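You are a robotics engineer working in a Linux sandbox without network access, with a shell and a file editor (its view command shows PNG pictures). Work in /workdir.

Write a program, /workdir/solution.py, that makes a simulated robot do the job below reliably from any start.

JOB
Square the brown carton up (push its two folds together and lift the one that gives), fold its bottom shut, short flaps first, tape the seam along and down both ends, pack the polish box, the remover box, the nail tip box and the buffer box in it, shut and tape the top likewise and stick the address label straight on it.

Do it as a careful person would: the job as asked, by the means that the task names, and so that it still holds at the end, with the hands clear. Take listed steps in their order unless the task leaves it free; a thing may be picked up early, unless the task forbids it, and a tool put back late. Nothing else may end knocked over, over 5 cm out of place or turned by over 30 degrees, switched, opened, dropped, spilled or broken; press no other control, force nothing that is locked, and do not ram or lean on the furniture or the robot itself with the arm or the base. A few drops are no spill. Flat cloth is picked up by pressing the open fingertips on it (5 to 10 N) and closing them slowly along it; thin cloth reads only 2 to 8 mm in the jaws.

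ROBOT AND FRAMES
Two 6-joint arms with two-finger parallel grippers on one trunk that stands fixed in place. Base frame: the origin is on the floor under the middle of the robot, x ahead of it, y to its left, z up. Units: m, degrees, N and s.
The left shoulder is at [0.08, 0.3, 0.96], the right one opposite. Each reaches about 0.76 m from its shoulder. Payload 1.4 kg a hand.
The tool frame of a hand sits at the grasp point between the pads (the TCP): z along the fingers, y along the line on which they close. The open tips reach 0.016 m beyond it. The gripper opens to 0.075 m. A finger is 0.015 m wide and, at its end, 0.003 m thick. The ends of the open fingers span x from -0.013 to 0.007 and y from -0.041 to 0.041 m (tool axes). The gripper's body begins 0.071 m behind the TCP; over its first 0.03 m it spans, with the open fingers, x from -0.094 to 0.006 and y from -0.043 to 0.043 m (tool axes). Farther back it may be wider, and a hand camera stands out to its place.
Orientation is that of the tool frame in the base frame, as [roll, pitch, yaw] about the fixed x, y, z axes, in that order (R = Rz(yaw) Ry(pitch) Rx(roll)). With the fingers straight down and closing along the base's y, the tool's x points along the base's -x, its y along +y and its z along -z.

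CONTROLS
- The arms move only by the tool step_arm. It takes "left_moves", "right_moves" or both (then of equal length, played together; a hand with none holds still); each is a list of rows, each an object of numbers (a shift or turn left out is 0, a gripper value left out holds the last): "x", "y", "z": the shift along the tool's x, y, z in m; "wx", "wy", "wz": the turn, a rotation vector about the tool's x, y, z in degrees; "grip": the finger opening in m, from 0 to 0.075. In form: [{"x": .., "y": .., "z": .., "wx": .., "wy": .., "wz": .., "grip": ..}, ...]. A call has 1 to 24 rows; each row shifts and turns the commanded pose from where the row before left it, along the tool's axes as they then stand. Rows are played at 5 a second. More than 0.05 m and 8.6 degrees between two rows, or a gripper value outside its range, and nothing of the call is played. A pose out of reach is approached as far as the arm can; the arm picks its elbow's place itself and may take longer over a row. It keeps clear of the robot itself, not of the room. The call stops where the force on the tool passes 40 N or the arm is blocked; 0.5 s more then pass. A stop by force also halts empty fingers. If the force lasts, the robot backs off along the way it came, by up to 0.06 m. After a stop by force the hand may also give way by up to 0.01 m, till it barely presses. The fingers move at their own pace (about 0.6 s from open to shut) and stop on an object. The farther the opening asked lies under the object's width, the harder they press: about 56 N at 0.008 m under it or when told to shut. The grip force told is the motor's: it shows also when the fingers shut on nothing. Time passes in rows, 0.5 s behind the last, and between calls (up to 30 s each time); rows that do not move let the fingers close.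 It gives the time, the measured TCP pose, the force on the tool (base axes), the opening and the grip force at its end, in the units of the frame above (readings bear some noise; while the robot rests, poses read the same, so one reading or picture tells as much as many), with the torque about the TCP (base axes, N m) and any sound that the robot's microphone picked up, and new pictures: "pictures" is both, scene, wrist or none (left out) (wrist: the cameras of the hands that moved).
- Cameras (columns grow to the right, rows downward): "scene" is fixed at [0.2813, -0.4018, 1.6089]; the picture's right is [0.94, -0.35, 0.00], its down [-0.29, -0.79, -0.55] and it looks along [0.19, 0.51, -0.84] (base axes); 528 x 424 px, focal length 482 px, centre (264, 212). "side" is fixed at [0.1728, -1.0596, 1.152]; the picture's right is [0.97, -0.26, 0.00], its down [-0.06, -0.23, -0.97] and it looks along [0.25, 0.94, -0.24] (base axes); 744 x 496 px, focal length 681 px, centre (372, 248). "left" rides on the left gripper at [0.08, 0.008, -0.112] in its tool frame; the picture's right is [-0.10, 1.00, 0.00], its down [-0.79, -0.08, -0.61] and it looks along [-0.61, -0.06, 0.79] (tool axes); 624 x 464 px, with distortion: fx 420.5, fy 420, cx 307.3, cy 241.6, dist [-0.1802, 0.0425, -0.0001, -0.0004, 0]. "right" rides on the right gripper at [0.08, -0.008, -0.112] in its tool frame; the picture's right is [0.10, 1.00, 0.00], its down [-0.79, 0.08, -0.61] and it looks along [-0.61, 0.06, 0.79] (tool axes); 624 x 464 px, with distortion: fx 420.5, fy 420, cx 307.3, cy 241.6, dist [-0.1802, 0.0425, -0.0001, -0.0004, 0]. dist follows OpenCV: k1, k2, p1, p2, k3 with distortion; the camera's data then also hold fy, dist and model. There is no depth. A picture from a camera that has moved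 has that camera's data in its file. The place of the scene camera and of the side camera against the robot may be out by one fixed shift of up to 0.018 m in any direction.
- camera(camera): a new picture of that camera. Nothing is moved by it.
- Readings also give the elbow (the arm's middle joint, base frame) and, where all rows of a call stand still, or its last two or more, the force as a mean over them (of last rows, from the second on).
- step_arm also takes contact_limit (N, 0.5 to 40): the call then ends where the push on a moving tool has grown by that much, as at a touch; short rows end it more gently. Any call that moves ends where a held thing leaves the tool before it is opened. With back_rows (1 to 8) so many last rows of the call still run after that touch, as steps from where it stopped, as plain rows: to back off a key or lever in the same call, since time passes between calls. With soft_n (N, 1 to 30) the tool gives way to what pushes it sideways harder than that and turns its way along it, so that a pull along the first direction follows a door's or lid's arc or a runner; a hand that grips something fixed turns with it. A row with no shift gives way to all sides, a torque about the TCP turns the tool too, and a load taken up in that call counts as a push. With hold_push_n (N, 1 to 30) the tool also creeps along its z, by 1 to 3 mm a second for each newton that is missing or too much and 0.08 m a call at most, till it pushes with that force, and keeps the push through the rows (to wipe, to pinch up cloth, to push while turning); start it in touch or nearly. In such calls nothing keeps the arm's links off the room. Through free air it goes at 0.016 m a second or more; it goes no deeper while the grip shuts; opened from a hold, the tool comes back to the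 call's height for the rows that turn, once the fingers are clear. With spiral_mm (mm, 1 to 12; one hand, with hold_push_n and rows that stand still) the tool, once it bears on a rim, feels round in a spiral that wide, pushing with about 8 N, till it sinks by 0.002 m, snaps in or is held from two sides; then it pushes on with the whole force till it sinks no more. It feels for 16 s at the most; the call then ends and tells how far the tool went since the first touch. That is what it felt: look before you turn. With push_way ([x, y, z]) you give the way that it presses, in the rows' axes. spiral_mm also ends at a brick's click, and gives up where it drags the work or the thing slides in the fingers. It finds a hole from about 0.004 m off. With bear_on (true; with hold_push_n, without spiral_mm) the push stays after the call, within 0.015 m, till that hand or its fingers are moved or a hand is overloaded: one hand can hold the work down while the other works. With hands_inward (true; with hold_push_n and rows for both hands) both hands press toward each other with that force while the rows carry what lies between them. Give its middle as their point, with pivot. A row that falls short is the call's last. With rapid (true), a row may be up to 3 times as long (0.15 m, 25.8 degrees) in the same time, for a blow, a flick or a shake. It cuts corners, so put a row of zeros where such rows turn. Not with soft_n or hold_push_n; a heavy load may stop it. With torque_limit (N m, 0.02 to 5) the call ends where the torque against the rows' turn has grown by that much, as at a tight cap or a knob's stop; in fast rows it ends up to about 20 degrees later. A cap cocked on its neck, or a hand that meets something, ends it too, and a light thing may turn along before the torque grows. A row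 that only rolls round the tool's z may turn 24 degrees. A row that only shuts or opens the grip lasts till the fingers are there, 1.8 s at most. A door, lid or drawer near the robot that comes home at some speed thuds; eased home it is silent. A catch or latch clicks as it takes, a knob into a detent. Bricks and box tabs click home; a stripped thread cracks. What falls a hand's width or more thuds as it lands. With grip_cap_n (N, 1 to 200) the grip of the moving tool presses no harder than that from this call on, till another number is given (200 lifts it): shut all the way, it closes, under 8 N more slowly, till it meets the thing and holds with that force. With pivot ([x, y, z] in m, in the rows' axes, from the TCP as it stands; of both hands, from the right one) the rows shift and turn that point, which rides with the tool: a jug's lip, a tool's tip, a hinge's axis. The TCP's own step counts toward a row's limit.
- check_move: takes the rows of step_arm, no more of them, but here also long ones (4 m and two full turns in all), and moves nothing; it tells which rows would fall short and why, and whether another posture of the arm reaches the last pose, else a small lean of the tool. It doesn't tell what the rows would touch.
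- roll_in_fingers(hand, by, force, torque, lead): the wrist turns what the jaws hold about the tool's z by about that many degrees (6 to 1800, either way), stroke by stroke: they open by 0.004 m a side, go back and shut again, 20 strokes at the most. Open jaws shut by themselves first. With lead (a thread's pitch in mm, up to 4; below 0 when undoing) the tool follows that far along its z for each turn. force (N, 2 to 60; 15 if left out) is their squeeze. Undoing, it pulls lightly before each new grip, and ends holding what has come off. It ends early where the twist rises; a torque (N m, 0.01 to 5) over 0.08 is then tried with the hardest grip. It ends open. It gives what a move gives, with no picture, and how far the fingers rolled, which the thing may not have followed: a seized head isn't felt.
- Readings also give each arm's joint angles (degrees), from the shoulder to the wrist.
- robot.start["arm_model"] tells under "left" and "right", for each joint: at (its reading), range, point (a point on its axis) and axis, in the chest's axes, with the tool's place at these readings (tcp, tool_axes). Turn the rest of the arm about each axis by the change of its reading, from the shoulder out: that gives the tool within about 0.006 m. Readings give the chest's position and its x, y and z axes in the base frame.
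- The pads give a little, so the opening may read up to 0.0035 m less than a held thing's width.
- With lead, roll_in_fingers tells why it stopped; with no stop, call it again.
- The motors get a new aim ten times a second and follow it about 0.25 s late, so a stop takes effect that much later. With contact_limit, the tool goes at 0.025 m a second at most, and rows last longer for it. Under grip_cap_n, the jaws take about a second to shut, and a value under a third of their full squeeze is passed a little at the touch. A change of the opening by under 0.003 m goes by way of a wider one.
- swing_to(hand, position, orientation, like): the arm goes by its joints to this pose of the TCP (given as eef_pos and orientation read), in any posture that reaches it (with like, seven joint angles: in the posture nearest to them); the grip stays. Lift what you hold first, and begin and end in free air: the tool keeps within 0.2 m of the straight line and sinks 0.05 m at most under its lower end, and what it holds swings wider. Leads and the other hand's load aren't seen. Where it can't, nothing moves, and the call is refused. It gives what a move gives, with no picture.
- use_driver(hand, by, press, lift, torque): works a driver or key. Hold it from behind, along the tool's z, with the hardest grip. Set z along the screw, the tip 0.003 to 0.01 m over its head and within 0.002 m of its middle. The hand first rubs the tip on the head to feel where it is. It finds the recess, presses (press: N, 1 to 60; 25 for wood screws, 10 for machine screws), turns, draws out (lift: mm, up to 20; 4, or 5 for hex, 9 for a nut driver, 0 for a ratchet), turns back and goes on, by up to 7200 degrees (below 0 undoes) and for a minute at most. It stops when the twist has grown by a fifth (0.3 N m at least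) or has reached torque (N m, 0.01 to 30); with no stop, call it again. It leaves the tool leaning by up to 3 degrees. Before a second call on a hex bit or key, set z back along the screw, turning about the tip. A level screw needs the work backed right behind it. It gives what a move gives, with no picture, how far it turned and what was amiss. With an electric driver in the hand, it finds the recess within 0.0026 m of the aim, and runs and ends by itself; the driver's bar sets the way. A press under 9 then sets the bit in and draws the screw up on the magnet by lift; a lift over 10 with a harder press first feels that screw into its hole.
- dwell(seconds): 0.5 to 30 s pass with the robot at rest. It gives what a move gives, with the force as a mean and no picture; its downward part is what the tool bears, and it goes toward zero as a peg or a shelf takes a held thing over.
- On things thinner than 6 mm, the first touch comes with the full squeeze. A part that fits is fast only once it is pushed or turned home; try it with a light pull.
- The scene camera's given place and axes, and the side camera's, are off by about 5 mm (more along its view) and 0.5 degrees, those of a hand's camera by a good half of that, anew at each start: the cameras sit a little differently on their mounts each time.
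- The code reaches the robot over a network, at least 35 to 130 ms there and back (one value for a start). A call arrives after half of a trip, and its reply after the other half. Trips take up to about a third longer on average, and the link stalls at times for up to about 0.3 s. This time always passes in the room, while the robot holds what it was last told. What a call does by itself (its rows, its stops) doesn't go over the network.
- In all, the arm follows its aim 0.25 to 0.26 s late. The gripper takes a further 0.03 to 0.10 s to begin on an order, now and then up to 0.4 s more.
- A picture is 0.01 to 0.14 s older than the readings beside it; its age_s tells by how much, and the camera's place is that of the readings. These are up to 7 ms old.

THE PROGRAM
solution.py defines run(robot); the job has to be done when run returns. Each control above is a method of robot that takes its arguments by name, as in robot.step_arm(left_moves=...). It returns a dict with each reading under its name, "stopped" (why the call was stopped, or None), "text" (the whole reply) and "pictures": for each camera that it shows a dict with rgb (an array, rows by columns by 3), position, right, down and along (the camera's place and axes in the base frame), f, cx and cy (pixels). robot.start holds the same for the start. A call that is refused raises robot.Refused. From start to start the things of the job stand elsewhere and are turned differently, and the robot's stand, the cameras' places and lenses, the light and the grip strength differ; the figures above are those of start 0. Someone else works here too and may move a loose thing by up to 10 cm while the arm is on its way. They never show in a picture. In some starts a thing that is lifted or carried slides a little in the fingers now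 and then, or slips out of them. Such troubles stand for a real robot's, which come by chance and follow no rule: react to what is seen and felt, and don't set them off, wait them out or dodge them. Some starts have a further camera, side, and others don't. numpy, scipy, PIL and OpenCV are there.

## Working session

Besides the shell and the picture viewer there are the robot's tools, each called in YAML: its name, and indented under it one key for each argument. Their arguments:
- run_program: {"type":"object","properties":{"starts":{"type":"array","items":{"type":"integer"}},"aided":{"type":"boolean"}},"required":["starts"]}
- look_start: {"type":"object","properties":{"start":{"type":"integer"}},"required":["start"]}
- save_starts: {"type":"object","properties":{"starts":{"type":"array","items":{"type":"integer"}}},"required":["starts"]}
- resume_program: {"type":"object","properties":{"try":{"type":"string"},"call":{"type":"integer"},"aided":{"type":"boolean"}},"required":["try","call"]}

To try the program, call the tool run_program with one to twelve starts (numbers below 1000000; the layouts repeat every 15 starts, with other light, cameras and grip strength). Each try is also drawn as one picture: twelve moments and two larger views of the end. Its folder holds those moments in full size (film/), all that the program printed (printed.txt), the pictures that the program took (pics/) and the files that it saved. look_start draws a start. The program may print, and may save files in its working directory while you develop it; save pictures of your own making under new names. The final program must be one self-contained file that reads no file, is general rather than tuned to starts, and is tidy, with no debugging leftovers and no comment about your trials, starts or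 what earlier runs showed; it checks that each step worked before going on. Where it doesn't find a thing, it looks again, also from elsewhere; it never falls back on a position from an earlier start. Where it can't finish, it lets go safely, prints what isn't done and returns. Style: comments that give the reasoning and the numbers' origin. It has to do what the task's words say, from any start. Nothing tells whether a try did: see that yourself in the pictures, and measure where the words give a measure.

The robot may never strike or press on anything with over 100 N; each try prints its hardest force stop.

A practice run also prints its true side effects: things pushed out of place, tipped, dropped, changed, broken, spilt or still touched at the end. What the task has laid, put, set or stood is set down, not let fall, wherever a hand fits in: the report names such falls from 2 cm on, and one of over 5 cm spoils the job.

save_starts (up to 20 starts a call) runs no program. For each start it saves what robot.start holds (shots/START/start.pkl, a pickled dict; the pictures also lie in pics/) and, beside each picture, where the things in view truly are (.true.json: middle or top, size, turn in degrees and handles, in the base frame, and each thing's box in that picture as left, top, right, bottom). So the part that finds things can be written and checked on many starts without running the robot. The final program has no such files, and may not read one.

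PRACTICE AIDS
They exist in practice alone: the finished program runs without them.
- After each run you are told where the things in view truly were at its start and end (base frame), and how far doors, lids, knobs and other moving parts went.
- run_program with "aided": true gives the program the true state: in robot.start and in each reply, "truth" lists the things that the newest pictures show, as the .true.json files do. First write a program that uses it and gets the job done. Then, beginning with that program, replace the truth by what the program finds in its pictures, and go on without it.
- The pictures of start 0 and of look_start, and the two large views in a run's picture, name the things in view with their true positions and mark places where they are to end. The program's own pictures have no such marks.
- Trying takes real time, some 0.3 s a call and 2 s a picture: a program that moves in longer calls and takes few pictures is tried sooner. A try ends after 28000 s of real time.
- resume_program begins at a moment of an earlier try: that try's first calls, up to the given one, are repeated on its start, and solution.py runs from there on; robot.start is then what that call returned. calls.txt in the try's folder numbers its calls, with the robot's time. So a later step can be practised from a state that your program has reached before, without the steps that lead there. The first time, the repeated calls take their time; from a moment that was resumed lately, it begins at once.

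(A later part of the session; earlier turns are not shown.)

```bash
cd /workdir; dev/all.sh; wc -l src/*.py; cat src/g_tape.py
```

```text
   285 src/a_geometry.py
   155 src/b_arms.py
   328 src/c_vision.py
   394 src/d_bench.py
   401 src/e_square.py
   153 src/f_close.py
   276 src/g_tape.py
   134 src/h_pack.py
   175 src/i_label.py
    44 src/z_run.py
  2345 total

    # ----- taping

    def close_in(self, name, plan, find, grip):
        """Travel to the stance that plan() gives first, until the thing is seen from there where expected."""
        for _ in range(5):
            stance, *chosen = plan()
            self.travel(stance, grip)
            before = self.places[name]
            find(before, 0.16, self.eyes.views(*stance))
            if distance(before, self.places[name]) < 0.015:
                self.travel(stance, grip)  # it may have taken a look from elsewhere
                return chosen
        raise Trouble(f"the {name} does not keep still")

    def plan_swing(self, gun, hold):
        """The right hand's way as it lifts the handle round the nose, and turns itself, till it has that hold."""
        blocks, last = self.blocks("gun", "gun board"), HANG - atan(hold[2, 2], hold[0, 2])

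        def swinging(tilt, dip):
            T = gun @ pose(NOSE + turn(Y, tilt) @ (hold[:3, 3] - NOSE), hand_axes(0, dip))
            return {"right": pushing("right", T, GUN_WEIGHT * (0.3 + 0.25 * cos(tilt)) * UP)}

        def way(first, count=4):
            return [swinging(*both) for both in np.linspace((0, first), (HANG, last), count)]

        return way(*search(lambda dip: self.strain(way(dip), blocks, Blocks(self.carton.parts()), 0.03), (65, 45, 95)), 16)

    def take_gun(self):
        """The gun lies on its side and the wrist can't turn it upright: it has to swivel between the fingers.

        So the handle is lifted round the nose in a light grip, while the hand comes level.
        """
        arms, hold, force = self.arms, gun_hold(-HANG), 7.0

        def plan():
            return {"right": shifted(self.plan_swing(self.places["gun"], hold)[0]["right"], (-0.03, 0, 0.09))},

        def handle(x):
            return [apply(arms.at("right") @ inv(shifted(gun_hold(x[0]), (x[1], 0, x[2]))), HANDLE)]

        for _ in range(6):
            last = self.places["gun"]
            self.close_in("gun", plan, self.find_gun, {"right": 0.07})
            if "gun's place" not in self.places or distance(last, self.places["gun"]) > 0.02:
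                self.places["gun's place"] = self.places["gun"]  # it goes back to where it was put, by whomever
            way = self.plan_swing(self.places["gun"], hold)
            arms.move({"right": shifted(way[0]["right"], 0.05 * UP)}, {"right": shifted(way[0]["right"], -0.002 * UP)}, rest=1)
            arms.shut("right", force=force)
            del self.things["gun"]
            self.check_gun()
            arms.move(*way, speed=0.07, rest=3)
            arms.shut("right")
            self.check_gun()
            fit = Fit(self.eyes.views("right"), "red", handle, (-HANG, 0, 0), (15, 0.006, 0.004))
            if fit.match > 0.5 and fit.values[0] < 14 - HANG:
                self.bear_gun(hold)
                return arms.move({"right": shifted(arms.at("right"), 0.04 * UP)})
            self.let_gun_down(way)
            force = max(0.75 * force, 3)
        raise Trouble("the gun does not swivel between the fingers")

    def let_gun_down(self, way):
        """Let the handle down along the way by which it was lifted."""
        self.arms.shut("right", force=13)
        self.arms.move(*way[::-1], {"right": shifted(way[0]["right"], -0.005 * UP)}, speed=0.07, rest=2)
        self.arms.shut("right")
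        self.seek_gun()

    def check_gun(self):
        if not self.has_gun():
            raise Trouble("the gun is not between the fingers")

    def has_gun(self):
        return 0.015 < self.arms.opening("right") < 0.028  # its handle is 0.022 thick

    def seek_gun(self):
        """Take the empty hand up from wherever the gun was let go, and see where that lies."""
        arms = self.arms
        arms.load.pop("right", None)
        arms.move({"right": arms.at("right")}, grip={"right": 0.05}, rest=3)
        arms.move({"right": shifted(arms.at("right"), (-0.03, 0, 0.09))}, speed=0.1, rest=2, grip={"right": 0.07})
        self.find_gun(pose(arms.at("right")[:3, 3], self.places["gun"][:3, :3]), 0.35, self.eyes.views("right"))

    def bear_gun(self, hold):
        self.hold = hold
        self.arms.load["right"] = apply(inv(hold), GUN_POINTS), GUN_WEIGHT, apply(inv(hold), GUN_MIDDLE)

    def put_gun_back(self):
        """Stand it on its nose where it lay and let the handle down; if it then lies amiss, set it right."""
        arms, home = self.arms, self.places["gun's place"]
        if "right" in arms.load:
            load = arms.load.pop("right")
            way = self.plan_swing(home, self.hold)
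            arms.load["right"] = load
            self.travel({"right": shifted(way[-1]["right"], 0.04 * UP)})
            self.check_gun()
            arms.move({"right": shifted(way[-1]["right"], -0.005 * UP)}, speed=0.04, rest=2)
            del arms.load["right"]
            arms.move(way[-1], rest=1)
            self.let_gun_down(way)
        for _ in range(2):
            off = inv(home @ pose(GUN_MIDDLE)) @ self.places["gun"] @ pose(GUN_MIDDLE)
            if distance(off, pose()) < 0.03 and abs(yaw_of(off)) < 15:
                return
            start, goal = (self.plan_swing(gun, gun_hold(-HANG))[0]["right"] for gun in (self.places["gun"], home))
            self.travel({"right": shifted(start, 0.06 * UP)}, {"right": 0.07})
            arms.move({"right": shifted(start, -0.002 * UP)}, rest=1)
            arms.shut("right")
            self.check_gun()
            arms.move(*[{"right": shifted(T, lift * UP)} for T, lift in ((start, 0.02), (goal, 0.02), (goal, -0.005))], rest=2)
            self.seek_gun()

    def despite_slips(self, step, *arguments):
        """Do a step with the gun, and do it anew whenever the gun gets out of the fingers."""
        for _ in range(4):
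            try:
                return step(*arguments)
            except Trouble:
                if self.has_gun() or "gun's place" not in self.places:
                    raise
            self.seek_gun()
        raise Trouble("the gun does not stay between the fingers")

    def rolling(self, *where, **how):
        return rolling(self.carton, self.hold, *where, **how)

    def steadying(self, x, y, heading, dip, force=0.0, off=0.0):
        """The left hand's shut fingers on top of the carton."""
        T = self.carton.rim @ tip_pose((x, y, CARD + off), hand_axes(heading, dip), APEX)
        return {"left": pushing("left", T, -force * UP, APEX)}

    def plan_tilts(self):
        """The gun's tilt at both ends of each stretch of tape."""
        blocks, carton = self.blocks(), Blocks(self.carton.parts())

        def tilt_at(along, wish):
            return min(np.linspace(*wish[1:], 9), key=lambda tilt: ((tilt - wish[0]) / 60) ** 2
                       + self.strain([self.rolling(along, tilt, off=off) for off in (0, 0.02)], blocks, carton))

        return np.array([[tilt_at(*end) for end in zip(*stretch)] for stretch in zip(STRETCHES, TILTS)])

    def measure_hold(self, tilt=45):
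        """Show the roller to the left camera, which looks along the seam, to see how the gun lies in the fingers."""
        for cameras in (("left", *self.eyes.fixed), ("left",)):
            self.travel(self.rolling(-0.07, tilt, off=0.012 + 0.01 * len(cameras)))
            self.check_gun()
            hand, hold = self.arms.at("right"), self.hold

            def held(x):
                """The hand sags under the gun, which has also swivelled by an unknown angle."""
                return shifted(hold, x[0] * vec(cos(tilt), -sin(tilt), 0)) @ pose(axes=turn(Y, x[1]))

            views = self.eyes.views(*cameras)
            for view in views:
                view.hide(self.carton.parts(), 0.004)
            fit = Fit(views, "tape", lambda x: [apply(hand @ inv(held(x)), part) for part in (ROLL, LEAD)], (0, 0), (0.004, 6))
            if fit.match > 0.3:
                self.bear_gun(held(fit.values))

    def roll(self, stretch, tilts, attempt):
        """Roll along a stretch until the tape is heard to come off.

        Each further pass lies a little elsewhere; where gaps were seen, there are several in any case.
        """
        arms, (start, end), before = self.arms, STRETCHES[stretch], self.arms.rips
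        force, wanted = (8, 2) if abs(start) < END else (5.5, 1)  # it sticks from about 4 N
        farther = math.copysign(0.006 * attempt, end - start)

        def at(share, force=0.0, off=0.0, trim=(0.0, 0.0)):
            return self.rolling(start + share * (end - start), np.interp(share, (0, 1), tilts), force, off, *trim)

        def roller(T):
            return apply(inv(self.carton.rim) @ T @ inv(self.hold), ROLLER)

        ahead = (roller(at(1)["right"]) - roller(at(0)["right"])) / (end - start)
        for done, aside in enumerate((0, -0.008, 0.008, -0.017, 0.017)):
            aim = trim = vec(aside, farther)
            shares = np.linspace(0, 1, round(abs(end - start) / 0.02) + 1)
            for share, push, off in [(0, 0, 0.012), (0, force / 2, 0)] + [(share, force + attempt, 0) for share in shares]:
                arms.move(at(share, push, off, trim), speed=0.04, rest=1)
                error = roller(at(share, 0, off, aim)["right"]) - roller(arms.at("right"))
                SPY.gun(self, at(share, 0, off, aim))  # DEV
                self.check_gun()
                if arms.lapsed:  # the hand has sagged since
                    continue
                if np.linalg.norm(error) > 0.028:  # it slipped over an edge
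                    break
                trim = aim + np.clip(trim - aim + 0.6 * vec(error[0], error @ ahead), -0.012, 0.012)
            arms.move(at(share, off=0.004, trim=trim), at(share, off=0.015), rest=1)
            if arms.rips - before >= wanted - attempt and done >= 2 * attempt:
                return
        if stretch == 2:
            raise Trouble("no tape comes onto the seam")

    def bare_stretches(self):
        """The stretches that are seen to lack tape somewhere. Tape is richer in colour than card, or it shines."""
        yaw = yaw_of(self.carton.spot)
        views = self.look_at(self.carton.rim[:3, 3], {hand: yaw - 75 * s for hand, s in SIDE.items()}, away=0.38)
        self.see_carton(views)
        carton, bare = self.carton, set()
        for view, s, stretches in zip(views, SIDE.values(), ((1, 0), (2, 3))):
            self.fit_carton([view], shift=0.004)  # takes up this view's own error
            for along in (*np.linspace(0, END - 0.007, 16), *(END + np.linspace(0.013, 0.037, 5))):
                y, z = s * min(along, END), CARD - max(0.0, along - END)
                points = apply(self.carton.rim, [[(x, y, z) for x in np.linspace(*band, 16)]
                                                 for band in ((-0.016, 0.016), (-0.06, -0.036), (0.036, 0.06))])
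                if view.sample(view.clear, points).min() > 0.9:
                    rich, bright = (np.median(view.sample(image, points), axis=1) for image in (view.saturation, view.value))
                    contrast = abs(rich[0] - rich[1:].mean()) + max(0.0, bright[0] / bright[1:].max() - 1)
                    if contrast < (0.15 if along < END else 0.08):
                        log("   bare %.3f %s %s" % (s * along, rich, bright))  # DEV
                        bare.add(stretches[int(along > END)])
            self.carton = carton
        return bare

    def plan_steadying(self, at_seam, at_wall):
        """How the left hand can bear on the carton beside the tape, and on it, with the gun in these stances."""
        return self.choose(lambda *how: [self.steadying(x, *how) | gun for x, guns in ((OFF_TAPE, at_seam), (ON_TAPE, at_wall))
                                         for gun in guns], (0.025, 0.0, 0.06), (-20, -60, 10), (25, 12, 45))

    def steady(self, x, how):
        self.arms.move(self.steadying(x, *how, off=0.012), self.steadying(x, *how), self.steadying(x, *how, 17), rest=1)

    def lay_tape(self, bare, attempt):
        """Two strips that overlap in the middle: the first has to hold the flaps before the left hand can leave them."""
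        arms = self.arms
        views = self.look_at(self.carton.frame[:3, 3], {"right": yaw_of(self.carton.spot) + 75}, away=0.38)
        self.fit_carton(views + self.eyes.views("scene"), shift=0.015)
        self.take_gun()
        self.measure_hold()
        tilts = self.plan_tilts()

        def over(*ends, off=0.022):
            return [self.rolling(STRETCHES[stretch][end], tilts[stretch, end], off=off) for stretch, end in ends]

        if 2 in bare:
            self.roll(2, tilts[2], attempt)
        if 3 in bare:
            arms.move(*over((2, 1), (3, 1)))
            self.roll(3, tilts[3], attempt)
        arms.move(*over((2, 1), off=0.03))
        if not bare & {0, 1}:
            return
        how = self.plan_steadying(over((1, 0), (1, 1), off=0.0), over((0, 0), (0, 1), off=0.0))
        arms.move({"left": shifted(arms.at("left"), 0.03 * UP)})
        self.travel(self.steadying(OFF_TAPE, *how, off=0.025), {"left": 0.0})
        self.fit_carton(self.eyes.views("scene"), shift=0.006)  # the push on its wall may have shifted it
        self.steady(OFF_TAPE, how)
        arms.move(*over((1, 0)), speed=0.1)
        if 1 in bare:
            self.roll(1, tilts[1], attempt)
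        if 0 in bare:  # only friction holds the carton against this push, so the hand bears down in line with it
            arms.move(*over((1, 1), (0, 1)), self.steadying(OFF_TAPE, *how), self.steadying(OFF_TAPE, *how, off=0.012))
            self.steady(ON_TAPE, how)
            self.roll(0, tilts[0], attempt)
            arms.move(self.steadying(ON_TAPE, *how), *[self.steadying(x, *how, off=0.012) for x in (ON_TAPE, OFF_TAPE)])
        arms.move(*over((1, 1), (1, 0)), *over((2, 1), off=0.04), speed=0.1)

    def tape_seam(self):
        arms, bare, rips = self.arms, set(range(len(STRETCHES))), self.arms.rips
        for attempt in range(5):
            if attempt:  # from high up, as untaped flaps spring back
                self.travel(self.steadying(0, 0.055, -90, 45, off=0.06), {"left": 0.052})
                self.steady(0, (0.055, -90, 45))
            try:
                self.despite_slips(self.lay_tape, bare, min(attempt, 2) * (arms.rips > rips))
                arms.move({"left": arms.at("left")}, {"left": shifted(arms.at("left"), 0.03 * UP)})
            except Trouble:
                self.back_off()
            self.despite_slips(self.put_gun_back)
            if arms.rips > rips:
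                bare = self.bare_stretches()
            if not bare:
                return
        raise Trouble("the tape has gaps")
```

```bash
cd /workdir; cat src/b_arms.py; grep -n "HANG\|def gun_hold\|NOSE\|GUN_" src/c_vision.py src/f_close.py src/e_square.py src/d_bench.py | head -30; ls runs | tail -14
```

```text
def pushing(hand, T, force, point=TIP, torque=0.0):
    """The aim beyond T with which the soft arm, held up at T, exerts a force there."""
    q = posture(hand, T)
    return chain(hand, q + give(hand, q, force, point, torque))[0] if np.any(force) else T


class Trouble(Exception):
    """A step did not work."""


class Slip(Trouble):
    """A hand lost what it held."""


class Arms:
    """Moves the hands. A stance is a dict of true tool poses by hand; a hand left out holds still."""

    def __init__(self, robot):
        SHOULDER.update(NOMINAL_SHOULDER)
        self.robot, self.reply = robot, robot.start
        self.offset = {hand: np.zeros(6) for hand in SIDE}  # true less read joint angles
        self.aim = {hand: self.read(hand) for hand in SIDE}  # rows count from the last aim
        self.lapsed = {}  # aims that a harmless stop has undone; the next move takes them up again
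        self.rips = 0  # how often tape was heard coming off its roll
        self.load = {}  # by hand: points round what it holds, their weight and where that acts

    def correct(self, hand, offset):
        shift = misplacement(hand, offset)
        self.offset[hand], self.aim[hand] = offset, shifted(self.aim[hand], shift)
        SHOULDER[hand] = NOMINAL_SHOULDER[hand] + shift

    def read(self, hand):
        axes = Rotation.from_euler("xyz", self.reply[hand + "_orientation"], degrees=True)
        return pose(self.reply[hand + "_eef_pos"] + SHOULDER[hand] - NOMINAL_SHOULDER[hand], axes.as_matrix())

    def joints(self, hand):
        return joints_for(hand, self.read(hand)) + self.offset[hand]

    def at(self, hand):
        return chain(hand, self.joints(hand))[0]

    def tip(self, hand, frame):
        return apply(inv(frame) @ self.at(hand), TIP)

    def opening(self, hand):
        return self.reply[hand + "_gripper_width"]

    def order(self, hand, T):
        """The aim, as the robot reads poses, that brings the tool truly to T or as near as it can.

        An aim beyond reach would be cut short unseen, and later rows would count from elsewhere.
        """
        q = posture(hand, T)
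        if hand in self.load:
            _, weight, middle = self.load[hand]
            q = q + give(hand, q, weight * UP, middle)
        return chain(hand, posture(hand, chain(hand, q - self.offset[hand])[0]))[0]

    def resting_aim(self, hand):
        """The aim with which a hand would rest where it now is. Up to 6 N, what it feels may be mere friction."""
        _, weight, middle = self.load.get(hand, (None, 0.0, TIP))
        force, torque = -np.array([self.reply[hand + "_ft_force"], self.reply[hand + "_wrist_torque"]])
        if np.linalg.norm(force - weight * UP) > 6:
            return pushing(hand, self.read(hand), force, (0, 0, 0), torque)
        return pushing(hand, self.read(hand), weight * UP, middle)

    def move(self, *stances, speed=0.06, rest=0, grip=None):
        """Go straight from stance to stance, set the openings in grip and rest for some rows."""
        last = {hand: (self.aim | self.lapsed)[hand] for stance in (*stances, grip or {}) for hand in stance}
        aims = []
        for stance in stances:
            goal = {**last, **{hand: self.order(hand, T) for hand, T in stance.items()}}
            aims += self.between(last, goal, speed)
            last = goal
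        aims += [last] * rest
        while aims:
            aims = [self.lapsed | aim for aim in aims]
            aims = self.between(self.aim, aims[0], 0.25) + aims[1:]
            aims = aims[self.play(aims[:24], grip or {}):]

    def settle(self, stance):
        """A hand that rests far off its aim for no reason has lost count of that aim: count anew."""
        for hand, T in stance.items():
            aim = self.resting_aim(hand)
            if distance(aim, self.aim[hand]) > (0.02 if hand in self.load else 0.006):
                self.aim[hand] = aim
                self.move({hand: T}, rest=1)

    @staticmethod
    def between(start, goal, speed):
        """One aim a row, at five rows a second and within a row's limits."""
        shift, angle = min(speed / 5, 0.049), min(2 + 30 * speed, 8.5)
        count = max(math.ceil(max(distance(start[hand], T) / shift,
                                  np.linalg.norm(twist(start[hand], T)) / angle, 1) - 1e-6)
                    for hand, T in goal.items())
        return [{hand: blend(start[hand], T, i / count) for hand, T in goal.items()}
                for i in range(1, count + 1)]

    def play(self, aims, grip):
        """Play one call's worth of aims; gives how many of them are done with."""
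        moves = {}
        for hand in aims[0]:
            rows = []
            for aim in aims:
                step = [*(inv(self.aim[hand]) @ aim[hand])[:3, 3], *twist(self.aim[hand], aim[hand])]
                rows.append({key: round(float(value), 6)
                             for key, value in zip(("x", "y", "z", "wx", "wy", "wz"), step)})
                self.aim[hand] = aim[hand]
            if hand in grip:
                rows[0]["grip"] = float(grip[hand])
            moves[hand + "_moves"] = rows
        return self.step(SIDE.keys() - grip.keys(), **moves) or len(aims)

    def step(self, holding, **call):
        """Call step_arm, in which the hands in holding keep their grip. Gives the row of a harmless stop."""
        aims, held = dict(self.aim), {hand: self.opening(hand) for hand in holding}
        self.reply = self.robot.step_arm(**call)
        why, text = self.reply["stopped"] or "", self.reply["text"]
        self.rips += len(re.findall(r"\brip\b", text))
        emptied = [hand for hand in held if "held thing left" in why and self.opening(hand) < held[hand] - 0.006]
        for hand in SIDE:
            if hand in emptied:
                self.load.pop(hand, None)
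            if why or hand + " hand out of reach" in text:  # its aim was reset, or stayed behind
                self.aim[hand] = self.resting_aim(hand)
            if self.reply[hand + "_joint angles"][3] < LOWEST[2] - 18:
                self.unlock_elbow(hand)
        # A flap that slides off an open finger counts as a lost thing, and an arm with much play
        # as blocked, though it keeps up with its aim.
        keeps_up = all(distance(aims[hand], self.read(hand)) < 0.07 for hand in SIDE if hand + " hand" in why)
        harmless = "held thing left" in why or "blocked;" in why and keeps_up
        self.lapsed = {hand: aims[hand] for hand in SIDE if harmless and hand not in emptied}
        if emptied or why and not harmless:
            raise (Slip if emptied else Trouble)(why)
        row = re.search(r"row (\d+)", why)
        return row and int(row.group(1))

    def unlock_elbow(self, hand):
        """An elbow that has come straight does not come back by rows."""
        q = posture(hand, self.read(hand))
        T = chain(hand, q)[0]
        self.reply = self.robot.swing_to(
            hand=hand, like=np.insert(q, 2, 0).tolist(),
            position=(T[:3, 3] - SHOULDER[hand] + NOMINAL_SHOULDER[hand]).tolist(),
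            orientation=Rotation.from_matrix(T[:3, :3]).as_euler("xyz", degrees=True).tolist())
        self.aim[hand] = T

    def shut(self, *hands, force=200):
        """Shut the fingers with at most that force; gives the opening that the first hand comes to."""
        lapsed = self.lapsed
        self.step((), grip_cap_n=force, **{hand + "_moves": [{"grip": 0.0}] * 4 for hand in hands})
        self.lapsed |= lapsed
        return self.opening(hands[0])
src/c_vision.py:256:HANG = 63  # the slope down to which its own weight turns it in a light grip
src/c_vision.py:257:GUN_HALF = 0.029  # half its thickness
src/c_vision.py:258:NOSE = ROLLER + (ROLLER_RADIUS, 0, -GUN_HALF)  # what stays on the board when the handle is lifted
src/c_vision.py:259:GUN_POINTS = np.vstack([HANDLE, ROLL, drum(*ROLLER[:2], ROLLER_RADIUS, -GUN_HALF, GUN_HALF)[::3],
src/c_vision.py:260:                        [(x, -0.2 * x, -GUN_HALF) for x in (0.07, 0.11, 0.15, 0.19)]])
src/c_vision.py:261:GUN_WEIGHT, GUN_MIDDLE = 4.7, vec(0.11, 0.015, 0.0)
src/c_vision.py:262:GUN_BOARD = cuboid(-0.06, 0.28, -0.068, 0.092, -GUN_HALF - 0.05, -GUN_HALF)
src/f_close.py:37:            self.bear_gun(gun_hold(3 - HANG))
src/e_square.py:96:def gun_hold(angle):
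src/d_bench.py:390:        gun = self.places["gun"] = self.seek("right", "red", [HANDLE, HUB], levelled(guess, BOARD + GUN_HALF), reach, views)
src/d_bench.py:391:        self.things.setdefault("gun board", [apply(gun, GUN_BOARD)])
src/d_bench.py:393:            HANDLE, cuboid(0.09, 0.194, -0.023, 0.081, -GUN_HALF, GUN_HALF),
src/d_bench.py:394:            cuboid(0.19, 0.25, -0.045, 0.03, -GUN_HALF, GUN_HALF))]
081_start58
081_start59
082_start46
082_start47
082_start48
082_start49
082_start50
082_start52
082_start53
082_start55
082_start56
082_start57
082_start58
082_start59
```

```bash
cd /workdir; cat dev/lg.sh dev/tri.sh; cat src/h_pack.py
```

```text
#!/bin/bash
# lg.sh RUN_startN [from-regex] [max lines] [width] [lines after first TROUBLE]
f=/workdir/runs/$1/log.txt
awk -v p="${2:-.}" '$0 ~ p {s=1} s' $f | grep -v -e 'sighting' -e '^  File' -e '^    ' -e '^[~^ ]*$' -e 'search.*cost 0\.[0-4]' | awk '!/^#[0-9]* t[0-9]* travel/ || /STOP|reach/' | awk -v k=${5:-3} '/^TROUBLE/ && !t {t=NR} !t || NR<=t+k' | sed -E 's/ [bflr][BT]-?[012]\b//g; s/<[a-z_]+:[0-9]+//; s/ w0\b//g; s/ r-?0\b//; s/ t[0-9]+ / /; s/ e\[(-?[0-3] ?){3}\]//g; s/ F\[(-?[0-3] ?){3}\]//g; s/ [0-9.]+s( true|$)/\1/; s/ bB90 fB90 lB90 rB90/ B90/; s/ bT90 fT90 lT90 rT90/ T90/; s/ +/ /g; s/\b0\././g' | head -${3:-60} | cut -c1-${4:-180}
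#!/bin/bash
# tri.sh RUN [max lines]: troubles of all starts of a run
for d in /workdir/runs/$1_start*; do echo "--- ${d##*start} $(grep '^==' $d/log.txt | tail -1)"; grep -e TROUBLE -e '!!' -e '   bare' -e thud -e STOP $d/log.txt | grep -v -e 'search plan:' -e 'search steady' -e 'search plan_opening' | sed -E 's/<[a-z_]+:[0-9]+//; s/\| C.*(STOP|heard)/\1/; s/; the commanded.*//; s/stopped in row//; s/ +/ /g' | cut -c1-130 | head -${2:-8}; done

    # ----- packing

    def pick(self, hand, name, behind, dips, leans):
        """Take a box across its width, so far behind its middle; gives the hand's pose in the box's frame."""
        arms, width = self.arms, BOXES[name][1][1]

        def gripping(heading, dip, lean):
            box, hold = self.places[name], box_hold(name, behind, dip)
            end = level(0, 0, 180 * (cos(heading - yaw_of(box)) < 0), 0)  # its two ends look alike
            return box @ end @ tip_pose(apply(hold, TIP), turn(X, lean) @ hold[:3, :3])

        def plan():
            blocks = Blocks(sum((parts for thing, parts in self.things.items() if thing not in (name, "green board")),
                                self.carton.parts()))

            def way(*how):
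                T = gripping(*how)
                return [{hand: shifted(T @ pose(-0.03 * UP), 0.04 * UP)}, {hand: T}]

            def cost(*how):
                return self.strain(way(*how), blocks, None, 0.075)

            how = min((search(cost, (end, end, end), dips, leans) for end in yaw_of(self.places[name]) + vec(0, 180)),
                      key=lambda how: cost(*how) + abs(how[2]) / 20)
            if cost(*how) > 6:
                raise Trouble(f"the hand can't get at the {name}")
            return way(*how)[0], *how

        how = self.close_in(name, plan, lambda *where: self.find_box(name, *where, hand), {hand: 0.075})
        T = gripping(*how)
        arms.move({hand: shifted(T, 0.03 * UP)}, {hand: T}, rest=1)
        if not 0.016 < arms.shut(hand, force=22) < width + 0.008:
            arms.move(grip={hand: 0.075}, rest=3)
            raise Trouble(f"the {name} is not between the fingers")
        hold = box_hold(name, behind, how[1])
        arms.load[hand] = apply(inv(hold), box_shape(name)), 0.6, inv(hold)[:3, 3]
        self.taken_from[hand] = T
        del self.things[name]
        arms.move({hand: shifted(T, 0.05 * UP)}, speed=0.1)
        return hold

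    def set_down(self, hand, name, hold, way):
        """Bring the held box along a way of its poses, and let go of it at the last."""
        arms, stances = self.arms, [{hand: box @ hold} for box in way]
        self.travel(stances[0])
        arms.move(*stances[1:], speed=0.05, rest=2)
        self.expect(stances[-1], 0.02, f"the {name} does not go down to its place")
        del arms.load[hand]
        if arms.opening(hand) < 0.01:
            raise Trouble(f"the {name} slipped out of the fingers")
        arms.move(grip={hand: arms.opening(hand) + 0.015}, rest=3)
        arms.move(*stances[-2::-1], speed=0.08)
        self.places[name] = way[-1]
        self.things[name] = [apply(way[-1], box_shape(name))]

    def hand_over(self, name):
        """The left hand sets a box down beside the carton, where the right one can take it from above."""
        hold = self.pick("left", name, 0.0, (70, 35, 95), (0, -20, 20))
        blocks = Blocks(sum(self.things.values(), self.carton.parts()))
        height = BOXES[name][1][2]

        def cost(*place):
            box = level(*place, TABLE + height / 2)
            corners = apply(box, box_shape(name))
            return (lack(corners[:, 0].min() - self.edge, 0.03) + lack(blocks.gap(balls_of(corners)), 0.025)
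                    + sum(self.strain([{hand: shifted(box @ T, lift * UP)} for lift in (0, 0.07)], blocks, None, 0.075)
                          for hand, T in (("left", hold), ("right", box_hold(name, 0.022, 95)))))

        x, y, _ = apply(self.carton.spot, (0, END + 0.09, 0))
        box = level(*search(cost, (x, x - 0.12, x + 0.1), (y, y - 0.05, y + 0.08), (-10, -60, 40)), TABLE + height / 2)
        self.set_down("left", name, hold, [shifted(box, 0.05 * UP), box])

    def room_for_boxes(self, carton):
        """The gap between the carton and the nearest box that is still to be packed."""
        return Blocks(carton.parts()).gap(balls_of(np.vstack([self.things[name][0] for name in BOXES if name in self.things])))

    def move_to_pack(self):
        """Set the carton before the right arm, which has to reach into it from straight above."""
        blocks, (x, y, _) = self.blocks(), self.work_spot()

        def cost(*place):
            carton = self.carton.at(level(*place))
            stances = [{"right": box @ box_hold(name, 0.022, 95)} for name in list(BOXES)[:2] for box in way_in(carton, name)[::3]]
            return (self.crowding(carton) + 2 * lack(self.room_for_boxes(carton), 0.06)
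                    + self.strain(stances + [by_short_flaps(carton, 50)], blocks))

        x = max(self.edge + 0.115, 0.35)
        self.carry_by_short_flaps(level(*search(cost, (x, x - 0.03, x + 0.06), (min(y - 0.14, -0.2), y - 0.25, y), (0, -15, 15))))
        self.arms.move(grip=both(0.03), rest=2)
        self.arms.move({hand: shifted(self.arms.at(hand), 0.05 * UP) for hand in SIDE})

    def is_inside(self, name):
        """Look into the carton for a box, leaving out what the walls and flaps hide."""
        box = way_in(self.carton, name)[-1]
        views = self.look_at(box[:3, 3], {"right": yaw_of(self.carton.spot)}, 108, 0.36, 28) + self.eyes.views("scene")
        self.fit_carton(views, flaps=4, shift=0.01)
        for view in views:
            for side in range(4):
                if apply(inv(self.carton.wall(side)[0]), view.T[:3, 3])[0] > 0:
                    view.hide(self.carton.parts()[3 * side:3 * side + 2], 0.004)
        # In the brown shade only a part of it keeps its colour.
        windows = [(view.draw([apply(box, box_shape(name))]) * view.clear, view.colour(BOXES[name][0])[0]) for view in views]
        return sum((window * has).sum() for window, has in windows) > 0.08 * sum(window.sum() for window, _ in windows)

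    def put_in(self, name):
        if np.linalg.norm((self.places[name][:3, 3] - SHOULDER["right"])[:2]) > 0.44:
            self.park("right")
            self.hand_over(name)
        self.park("left")
        hold = self.pick("right", name, 0.022, (95, 95, 95), (0, 0, 0))
        self.approach(lambda: ({"right": way_in(self.carton, name)[0] @ hold},))
        self.set_down("right", name, hold, way_in(self.carton, name))

    def pack(self):
        self.move_to_pack()
        for name in BOXES:
            for _ in range(5):
                self.see_carton(flaps=6)
                try:
                    self.put_in(name)
                    break
                except Trouble:
                    self.back_off()
                self.lower_loads()
                if self.is_inside(name):
                    break
                self.find_box(name, self.places[name], 0.4, self.eyes.views(*self.eyes.fixed))
                if self.room_for_boxes(self.carton) < 0.04:
                    self.move_to_pack()
            else:
                raise Trouble(f"the {name} is not in the carton")
            self.things.pop(name, None)
        self.see_carton(flaps=6)
```

```bash
cd /workdir; grep -n "take_gun\|let_gun_down\|put_gun_back" runs/082_start49/log.txt | grep -v travel | sed -E 's/ [bflr][BT]-?[0-9]+//g; s/ +/ /g' | cut -c1-230 | tail -32; sed -n 88,125p src/e_square.py
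```

```text
206: search plan_swing:1729<take_gun:1749 65 cost 0.00 0.0s
207:#159 t311 take_gun:1750<lay_tape:1932 R[.393 -.458 .771] e[0 1 2] F[-1 0 0] w70 | C[.421 -.038 .864] y-8 p90 r0 w89 
208:#160 t316 take_gun:1751<lay_tape:1932 R[.392 -.459 .77 ] e[0 1 1] F[0 -1 0] w22 G(-5 -2 -5 a64) 
209:#161 t321 take_gun:1754<lay_tape:1932 R[.509 -.459 .955] e[-5 3 -9] F[-1 1 -3] w22 G(-1 -1 15 a-33) | C[.421 -.038 .864] y-8 p90 r0 w89 
210:#162 t323 take_gun:1754<lay_tape:1932 R[.569 -.461 .986] e[-2 1 -12] F[0 0 -1] w22 G(-8 -1 18 a-62) | C[.42 -.038 .864] y-8 p90 r0 w89 
211:#163 t325 take_gun:1755<lay_tape:1932 R[.569 -.461 .987] e[-2 1 -11] F[0 -1 -3] w22 G(-8 -1 19 a-62) 
212: fit63 take_gun:1757<lay_tape:1932 red m0.91 -52.3 -0.000 -0.004 0.0s true ([0.556, -0.46, 0.971], -1.0)
213:#165 t326 take_gun:1760<lay_tape:1932 R[.568 -.461 1.029] e[-4 2 -24] F[0 0 -5] w22 G(-9 -2 20 a-62) 
290: search plan_swing:1729<put_gun_back:1796 65 cost 0.00 0.0s
292:#217 t422 put_gun_back:1800<despite_slips:1820 R[.568 -.453 1.005] e[-3 2 -24] F[1 0 -3] w22 G(-9 -2 18 a-62) 
293:#218 t423 put_gun_back:1802<despite_slips:1820 R[.564 -.451 .991] e[-3 2 -15] F[0 0 -4] w22 G(-9 -2 19 a-61) 
294:#219 t424 let_gun_down:1767<put_gun_back:1803 R[.564 -.452 .99 ] e[-4 1 -15] F[1 0 -3] w22 G(-9 -3 19 a-62) 
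295:#220 t430 let_gun_down:1768<put_gun_back:1803 R[.404 -.455 .839] e[-4 -3 -2] F[-3 0 0] w22 G(-4 -0 3 a34) 
296:#221 t432 let_gun_down:1768<put_gun_back:1803 R[.381 -.46 .769] e[-3 -9 3] F[-4 -2 8] w22 G(-8 -1 1 a71) 
297:#222 t434 let_gun_down:1769<put_gun_back:1803 R[.381 -.459 .769] e[-3 -8 3] F[-2 -2 7] w22 G(-8 -0 1 a71) 
298:#223 t435 seek_gun:1783<let_gun_down:1770 R[.38 -.46 .77] e[-1 -1 1] F[0 0 0] w50 
299:#224 t437 seek_gun:1784<let_gun_down:1770 R[.349 -.461 .86 ] e[-1 -1 0] F[0 0 0] w70 
560: search plan_swing:1729<take_gun:1749 65 cost 0.00 0.0s
561:#451 t930 take_gun:1750<lay_tape:1932 R[.387 -.465 .772] e[-1 -2 3] F[0 -1 0] w70 
562:#452 t934 take_gun:1751<lay_tape:1932 R[.387 -.465 .771] e[-1 -3 2] F[0 0 0] w22 G(-6 -3 -4 a64) 
563:#453 t940 take_gun:1754<lay_tape:1932 R[.5 -.466 .953] e[-9 -1 -11] F[0 0 -2] w22 G(3 -1 11 a-33) 
564:#454 t942 take_gun:1754<lay_tape:1932 R[.561 -.464 .983] e[-6 1 -15] F[-1 1 -3] w22 G(-2 -1 16 a-62) 
565:#455 t944 take_gun:1755<lay_tape:1932 R[.561 -.464 .983] e[-5 1 -15] F[0 -1 -3] w22 G(-1 -1 17 a-62) 
566: fit115 take_gun:1757<lay_tape:1932 red m0.91 -50.0 -0.001 -0.004 0.1s true ([0.547, -0.463, 0.974], 0.0)
567:#457 t946 take_gun:1760<lay_tape:1932 R[.559 -.465 1.028] e[-6 1 -20] F[-1 1 -6] w22 G(-3 -2 16 a-62) 
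644: search plan_swing:1729<put_gun_back:1796 65 cost 0.00 0.0s
646:#509 t1040 put_gun_back:1800<despite_slips:1820 R[.569 -.456 1.005] e[-3 1 -21] F[1 0 -4] w22 G(-2 -1 17 a-61) 
647:#510 t1042 put_gun_back:1802<despite_slips:1820 R[.565 -.454 .986] e[-4 1 -17] F[2 -1 -3] w22 G(-2 -2 16 a-62) 
648:#511 t1043 let_gun_down:1767<put_gun_back:1803 R[.564 -.454 .986] e[-4 1 -17] F[1 0 -3] w22 G(-2 -2 17 a-62) 
649:#512 t1048 let_gun_down:1768<put_gun_back:1803 R[.471 -.462 .933] e[57 -8 87] F[-2 0 2] w22 G(20 -1 3 a-24) STOP stopped in row 23 (right hand): the force on the tool passed its limit at 50 N (the readin 
650:TROUBLE let_gun_down:1768<put_gun_back:1803 stopped in row 23 (right hand): the force on the tool passed its limit at 50 N (the readings are fro
    rim, s = carton.rim, math.copysign(1, along)
    outward = turn(X, -s * 90 * ramp(abs(along), END - 0.001, END + 0.001)) @ UP
    place = vec(aside, s * min(abs(along), END), CARD - max(0.0, abs(along) - END)) + ahead * np.cross(outward, X)
    axes = np.column_stack([(0, sin(tilt), -cos(tilt)), (0, cos(tilt), sin(tilt)), X])
    T = rim @ tip_pose(place + (ROLLER_RADIUS + off) * outward, axes, ROLLER) @ hold
    return {"right": pushing("right", T, -force * rim[:3, :3] @ outward, apply(inv(hold), ROLLER))}


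def gun_hold(angle):
    """The hand's pose in the gun's frame, with the fingers at an angle to its handle."""
    return pose(GRASP, hand_axes(0, angle))


def label_hold(heading, dip, roll):
    """The hand's pose in the label's frame, with one finger above its free end and one below."""
    return tip_pose((-0.029 - 0.007 * abs(sin(heading)), -0.012 * sin(heading), 0), hand_axes(heading, dip, roll))


def drawing_off(label, hand, heading, roll, dip):
    """A hand before the label on its feeder, at it, and with it drawn off."""
    return [{hand: label @ pose(shift) @ label_hold(heading, dip, roll)}
            for shift in (-0.03 * turn(UP, heading) @ X - 0.01 * X, (0, 0, 0), (-0.04, 0, 0.03))]


def offering(carton, hand, heading, roll, yaw, off=0.0):
    """The label's place on the carton, at a yaw to it, and the hand with the label's far edge down on it.

    The place is so near an edge that the thick part of the lower finger stays beside the carton.
    """
    x, y, _ = (BROAD - 0.014, END - 0.019, 0) - np.abs(turn(UP, yaw) @ LABEL[0])
    place = carton.rim @ level(math.copysign(x, -0.85 - cos(yaw + heading)), -y * sin(yaw + heading), yaw, CARD)
    tilt = turn(turn(UP, heading) @ Y, 7 + 4 * abs(sin(heading)))
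    held = pose((0, 0, off - (LABEL @ tilt.T)[:, 2].min()), tilt)
    return place, {hand: place @ held @ label_hold(heading, 0, roll)}


def dabbing(hand, place, x, y, heading, dip, force=0.0, off=0.0):
    """A hand's fingers on a point of the label that lies at a place; the heading counts toward the other arm."""
```

```bash
cd /workdir; grep -n "take_gun\|let_gun_down" runs/082_start50/log.txt | grep -v -e travel -e search -e find_gun -e seek | sed -E 's/ [bflr][BT]-?[0-9]+//g; s/ +/ /g' | cut -c1-250 | head -42; grep -n "def gun" -A22 dev/harness.py 2>/dev/null | head -50; ls dev
```

```text
174:#134 t278 take_gun:1750<lay_tape:1932 R[.37 -.473 .769] e[-2 0 1] F[-1 0 1] w70 | C[.423 -.064 .864] y-12 p90 r0 w88 
175:#135 t282 take_gun:1751<lay_tape:1932 R[.37 -.473 .769] e[-2 0 1] F[0 2 1] w22 G(-7 -1 -6 a65) 
176:#136 t288 take_gun:1754<lay_tape:1932 R[.488 -.477 .954] e[-5 2 -10] F[-1 1 1] w22 G(-0 1 12 a-33) | C[.423 -.064 .864] y-12 p90 r0 w88 
177:#137 t290 take_gun:1754<lay_tape:1932 R[.546 -.48 .983] e[-4 1 -14] F[-1 0 -3] w22 G(-5 1 17 a-61) 
178:#138 t292 take_gun:1755<lay_tape:1932 R[.547 -.48 .983] e[-3 1 -14] F[0 0 -2] w22 G(-5 1 17 a-61) 
179: fit57 take_gun:1757<lay_tape:1932 red m0.84 -45.3 -0.004 -0.006 0.1s true ([0.534, -0.48, 0.971], -4.0)
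180:#140 t294 let_gun_down:1767<take_gun:1761 R[.547 -.479 .983] e[-3 2 -14] F[0 -1 -3] w22 G(-5 1 17 a-61) 
181:#141 t299 let_gun_down:1768<take_gun:1761 R[.391 -.478 .838] e[-4 -3 0] F[-2 0 -1] w22 G(0 1 1 a33) | C[.422 -.063 .864] y-12 p90 r0 w88 
182:#142 t302 let_gun_down:1768<take_gun:1761 R[.369 -.481 .769] e[-3 -8 4] F[-3 -3 8] w22 G(-4 1 -2 a68) 
183:#143 t303 let_gun_down:1769<take_gun:1761 R[.37 -.48 .769] e[-2 -7 4] F[-4 -3 10] w22 G(-3 1 -1 a69) 
202:#154 t320 take_gun:1750<lay_tape:1932 R[.375 -.485 .769] e[-2 1 0] F[-1 1 1] w70 | C[.422 -.064 .864] y-12 p90 r0 w88 
203:#155 t325 take_gun:1751<lay_tape:1932 R[.375 -.485 .768] e[-2 1 0] F[0 0 1] w22 G(0 -2 -7 a64) 
204:#156 t330 take_gun:1754<lay_tape:1932 R[.494 -.487 .955] e[-4 3 -9] F[-3 2 -1] w22 G(3 1 15 a-34) | C[.422 -.064 .864] y-12 p90 r0 w88 
205:#157 t333 take_gun:1754<lay_tape:1932 R[.552 -.489 .985] e[-4 3 -12] F[-1 1 -2] w22 G(-4 2 19 a-62) 
206:#158 t334 take_gun:1755<lay_tape:1932 R[.552 -.489 .985] e[-3 2 -12] F[0 0 -2] w22 G(-5 1 18 a-62) 
207: fit67 take_gun:1757<lay_tape:1932 red m0.84 -47.2 -0.002 -0.005 0.1s true ([0.538, -0.49, 0.973], -3.0)
208:#160 t336 let_gun_down:1767<take_gun:1761 R[.552 -.489 .986] e[-3 2 -12] F[0 -1 -3] w22 G(-5 1 18 a-62) 
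209:#161 t341 let_gun_down:1768<take_gun:1761 R[.396 -.491 .838] e[-4 -4 0] F[0 0 0] w22 G(4 0 3 a34) | C[.422 -.064 .864] y-12 p90 r0 w88 
210:#162 t344 let_gun_down:1768<take_gun:1761 R[.375 -.494 .77 ] e[-2 -8 4] F[-4 -2 8] w22 G(-0 1 -1 a69) 
211:#163 t345 let_gun_down:1769<take_gun:1761 R[.375 -.494 .77 ] e[-2 -8 4] F[-2 -2 7] w22 G(0 0 -0 a70) 
230:#174 t361 take_gun:1750<lay_tape:1932 R[.378 -.497 .77 ] e[-2 1 1] F[-1 0 1] w70 | C[.422 -.064 .864] y-12 p90 r0 w88 
231:#175 t366 take_gun:1751<lay_tape:1932 R[.378 -.497 .769] e[-2 1 0] F[1 -1 0] w22 G(-0 -1 -6 a65) 
232:#176 t371 take_gun:1754<lay_tape:1932 R[.496 -.497 .955] e[-5 4 -9] F[0 1 -3] w22 G(2 1 15 a-34) | C[.422 -.064 .864] y-12 p90 r0 w88 
233:#177 t374 take_gun:1754<lay_tape:1932 R[.555 -.5 .986] e[-3 2 -12] F[-1 1 -2] w22 G(-5 1 20 a-62) 
234:#178 t375 take_gun:1755<lay_tape:1932 R[.555 -.5 .986] e[-3 2 -12] F[0 0 -1] w22 G(-5 1 20 a-62) 
235: fit77 take_gun:1757<lay_tape:1932 red m0.86 -47.5 -0.002 -0.004 0.0s true ([0.54, -0.501, 0.972], -3.0)
236:#180 t377 let_gun_down:1767<take_gun:1761 R[.555 -.5 .986] e[-3 2 -11] F[-1 1 -3] w22 G(-6 1 20 a-62) 
237:#181 t382 let_gun_down:1768<take_gun:1761 R[.4 -.501 .838] e[-3 -2 0] F[-2 0 0] w22 G(3 1 4 a34) | C[.422 -.064 .864] y-12 p90 r0 w88 
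238:#182 t385 let_gun_down:1768<take_gun:1761 R[.377 -.505 .769] e[-3 -7 3] F[-4 -2 8] w23 G(-1 1 0 a71) 
239:#183 t386 let_gun_down:1769<take_gun:1761 R[.377 -.505 .769] e[-3 -7 3] F[-4 -2 9] w22 G(-1 1 -0 a71) 
258:#194 t402 take_gun:1750<lay_tape:1932 R[.384 -.508 .769] e[-2 1 1] F[0 1 0] w70 | C[.422 -.064 .864] y-12 p90 r0 w88 
259:#195 t407 take_gun:1751<lay_tape:1932 R[.384 -.508 .769] e[-2 2 0] F[0 0 0] w22 G(3 -1 -6 a64) 
260:#196 t412 take_gun:1754<lay_tape:1932 R[.503 -.508 .955] e[-4 3 -8] F[-1 1 -1] w22 G(4 1 15 a-35) | C[.422 -.064 .864] y-12 p90 r0 w88 
261:#197 t415 take_gun:1754<lay_tape:1932 R[.56 -.509 .985] e[-4 3 -12] F[-1 1 -2] w23 G(-4 1 19 a-63) 
262:#198 t416 take_gun:1755<lay_tape:1932 R[.561 -.508 .985] e[-3 3 -12] F[0 0 -2] w22 G(-4 2 20 a-63) 
263: fit87 take_gun:1757<lay_tape:1932 red m0.87 -48.4 -0.002 -0.005 0.0s true ([0.545, -0.51, 0.973], -2.0)
264:#200 t418 let_gun_down:1767<take_gun:1761 R[.561 -.509 .985] e[-4 2 -12] F[0 1 -1] w22 G(-4 1 19 a-62) 
265:#201 t423 let_gun_down:1768<take_gun:1761 R[.405 -.515 .838] e[-4 -5 0] F[-2 -1 1] w22 G(-1 1 5 a34) | C[.422 -.064 .864] y-12 p90 r0 w88 
266:#202 t426 let_gun_down:1768<take_gun:1761 R[.382 -.52 .77 ] e[-4 -10 4] F[-4 -2 8] w23 G(-6 1 1 a71) 
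267:#203 t427 let_gun_down:1769<take_gun:1761 R[.382 -.52 .769] e[-4 -10 4] F[-4 -2 10] w22 G(-6 0 1 a71) 
290:#216 t448 take_gun:1750<lay_tape:1932 R[.386 -.522 .77 ] e[-1 1 1] F[0 0 0] w70 | C[.422 -.064 .864] y-12 p90 r0 w88 
291:#217 t453 take_gun:1751<lay_tape:1932 R[.385 -.522 .768] e[-2 1 0] F[-1 0 0] w22 G(-6 -1 -7 a64) 
all.py
all.sh
base.py
bot0.py
bot1.py
build.py
cal.py
cam.py
col.py
colours.py
crop.py
d1.py
d2.py
d3.py
d4.py
dry.py
dry.sh
e1.py
e10.py
e11.py
e12.py
e13.py
e14.py
e15.py
e16.py
e17.py
e18.py
e19.py
e2.py
e3.py
e4.py
e5.py
e6.py
e7.py
e8.py
e9.py
ed.py
f.sh
fit0.py
gun.py
guns.json
hook.py
last.sh
lay.py
ld.py
lg.sh
lint.py
mk.sh
mont.py
new.sh
off.py
st.py
tr.py
tri.sh
x1.py
x10.py
x11.py
x12.py
x13.py
x14.py
x15.py
x16.py
x17.py
x18.py
x19.py
x2.py
x20.py
x21.py
x22.py
x23.py
x3.py
x4.py
x5.py
x6.py
x7.py
x8.py
x9.py
```

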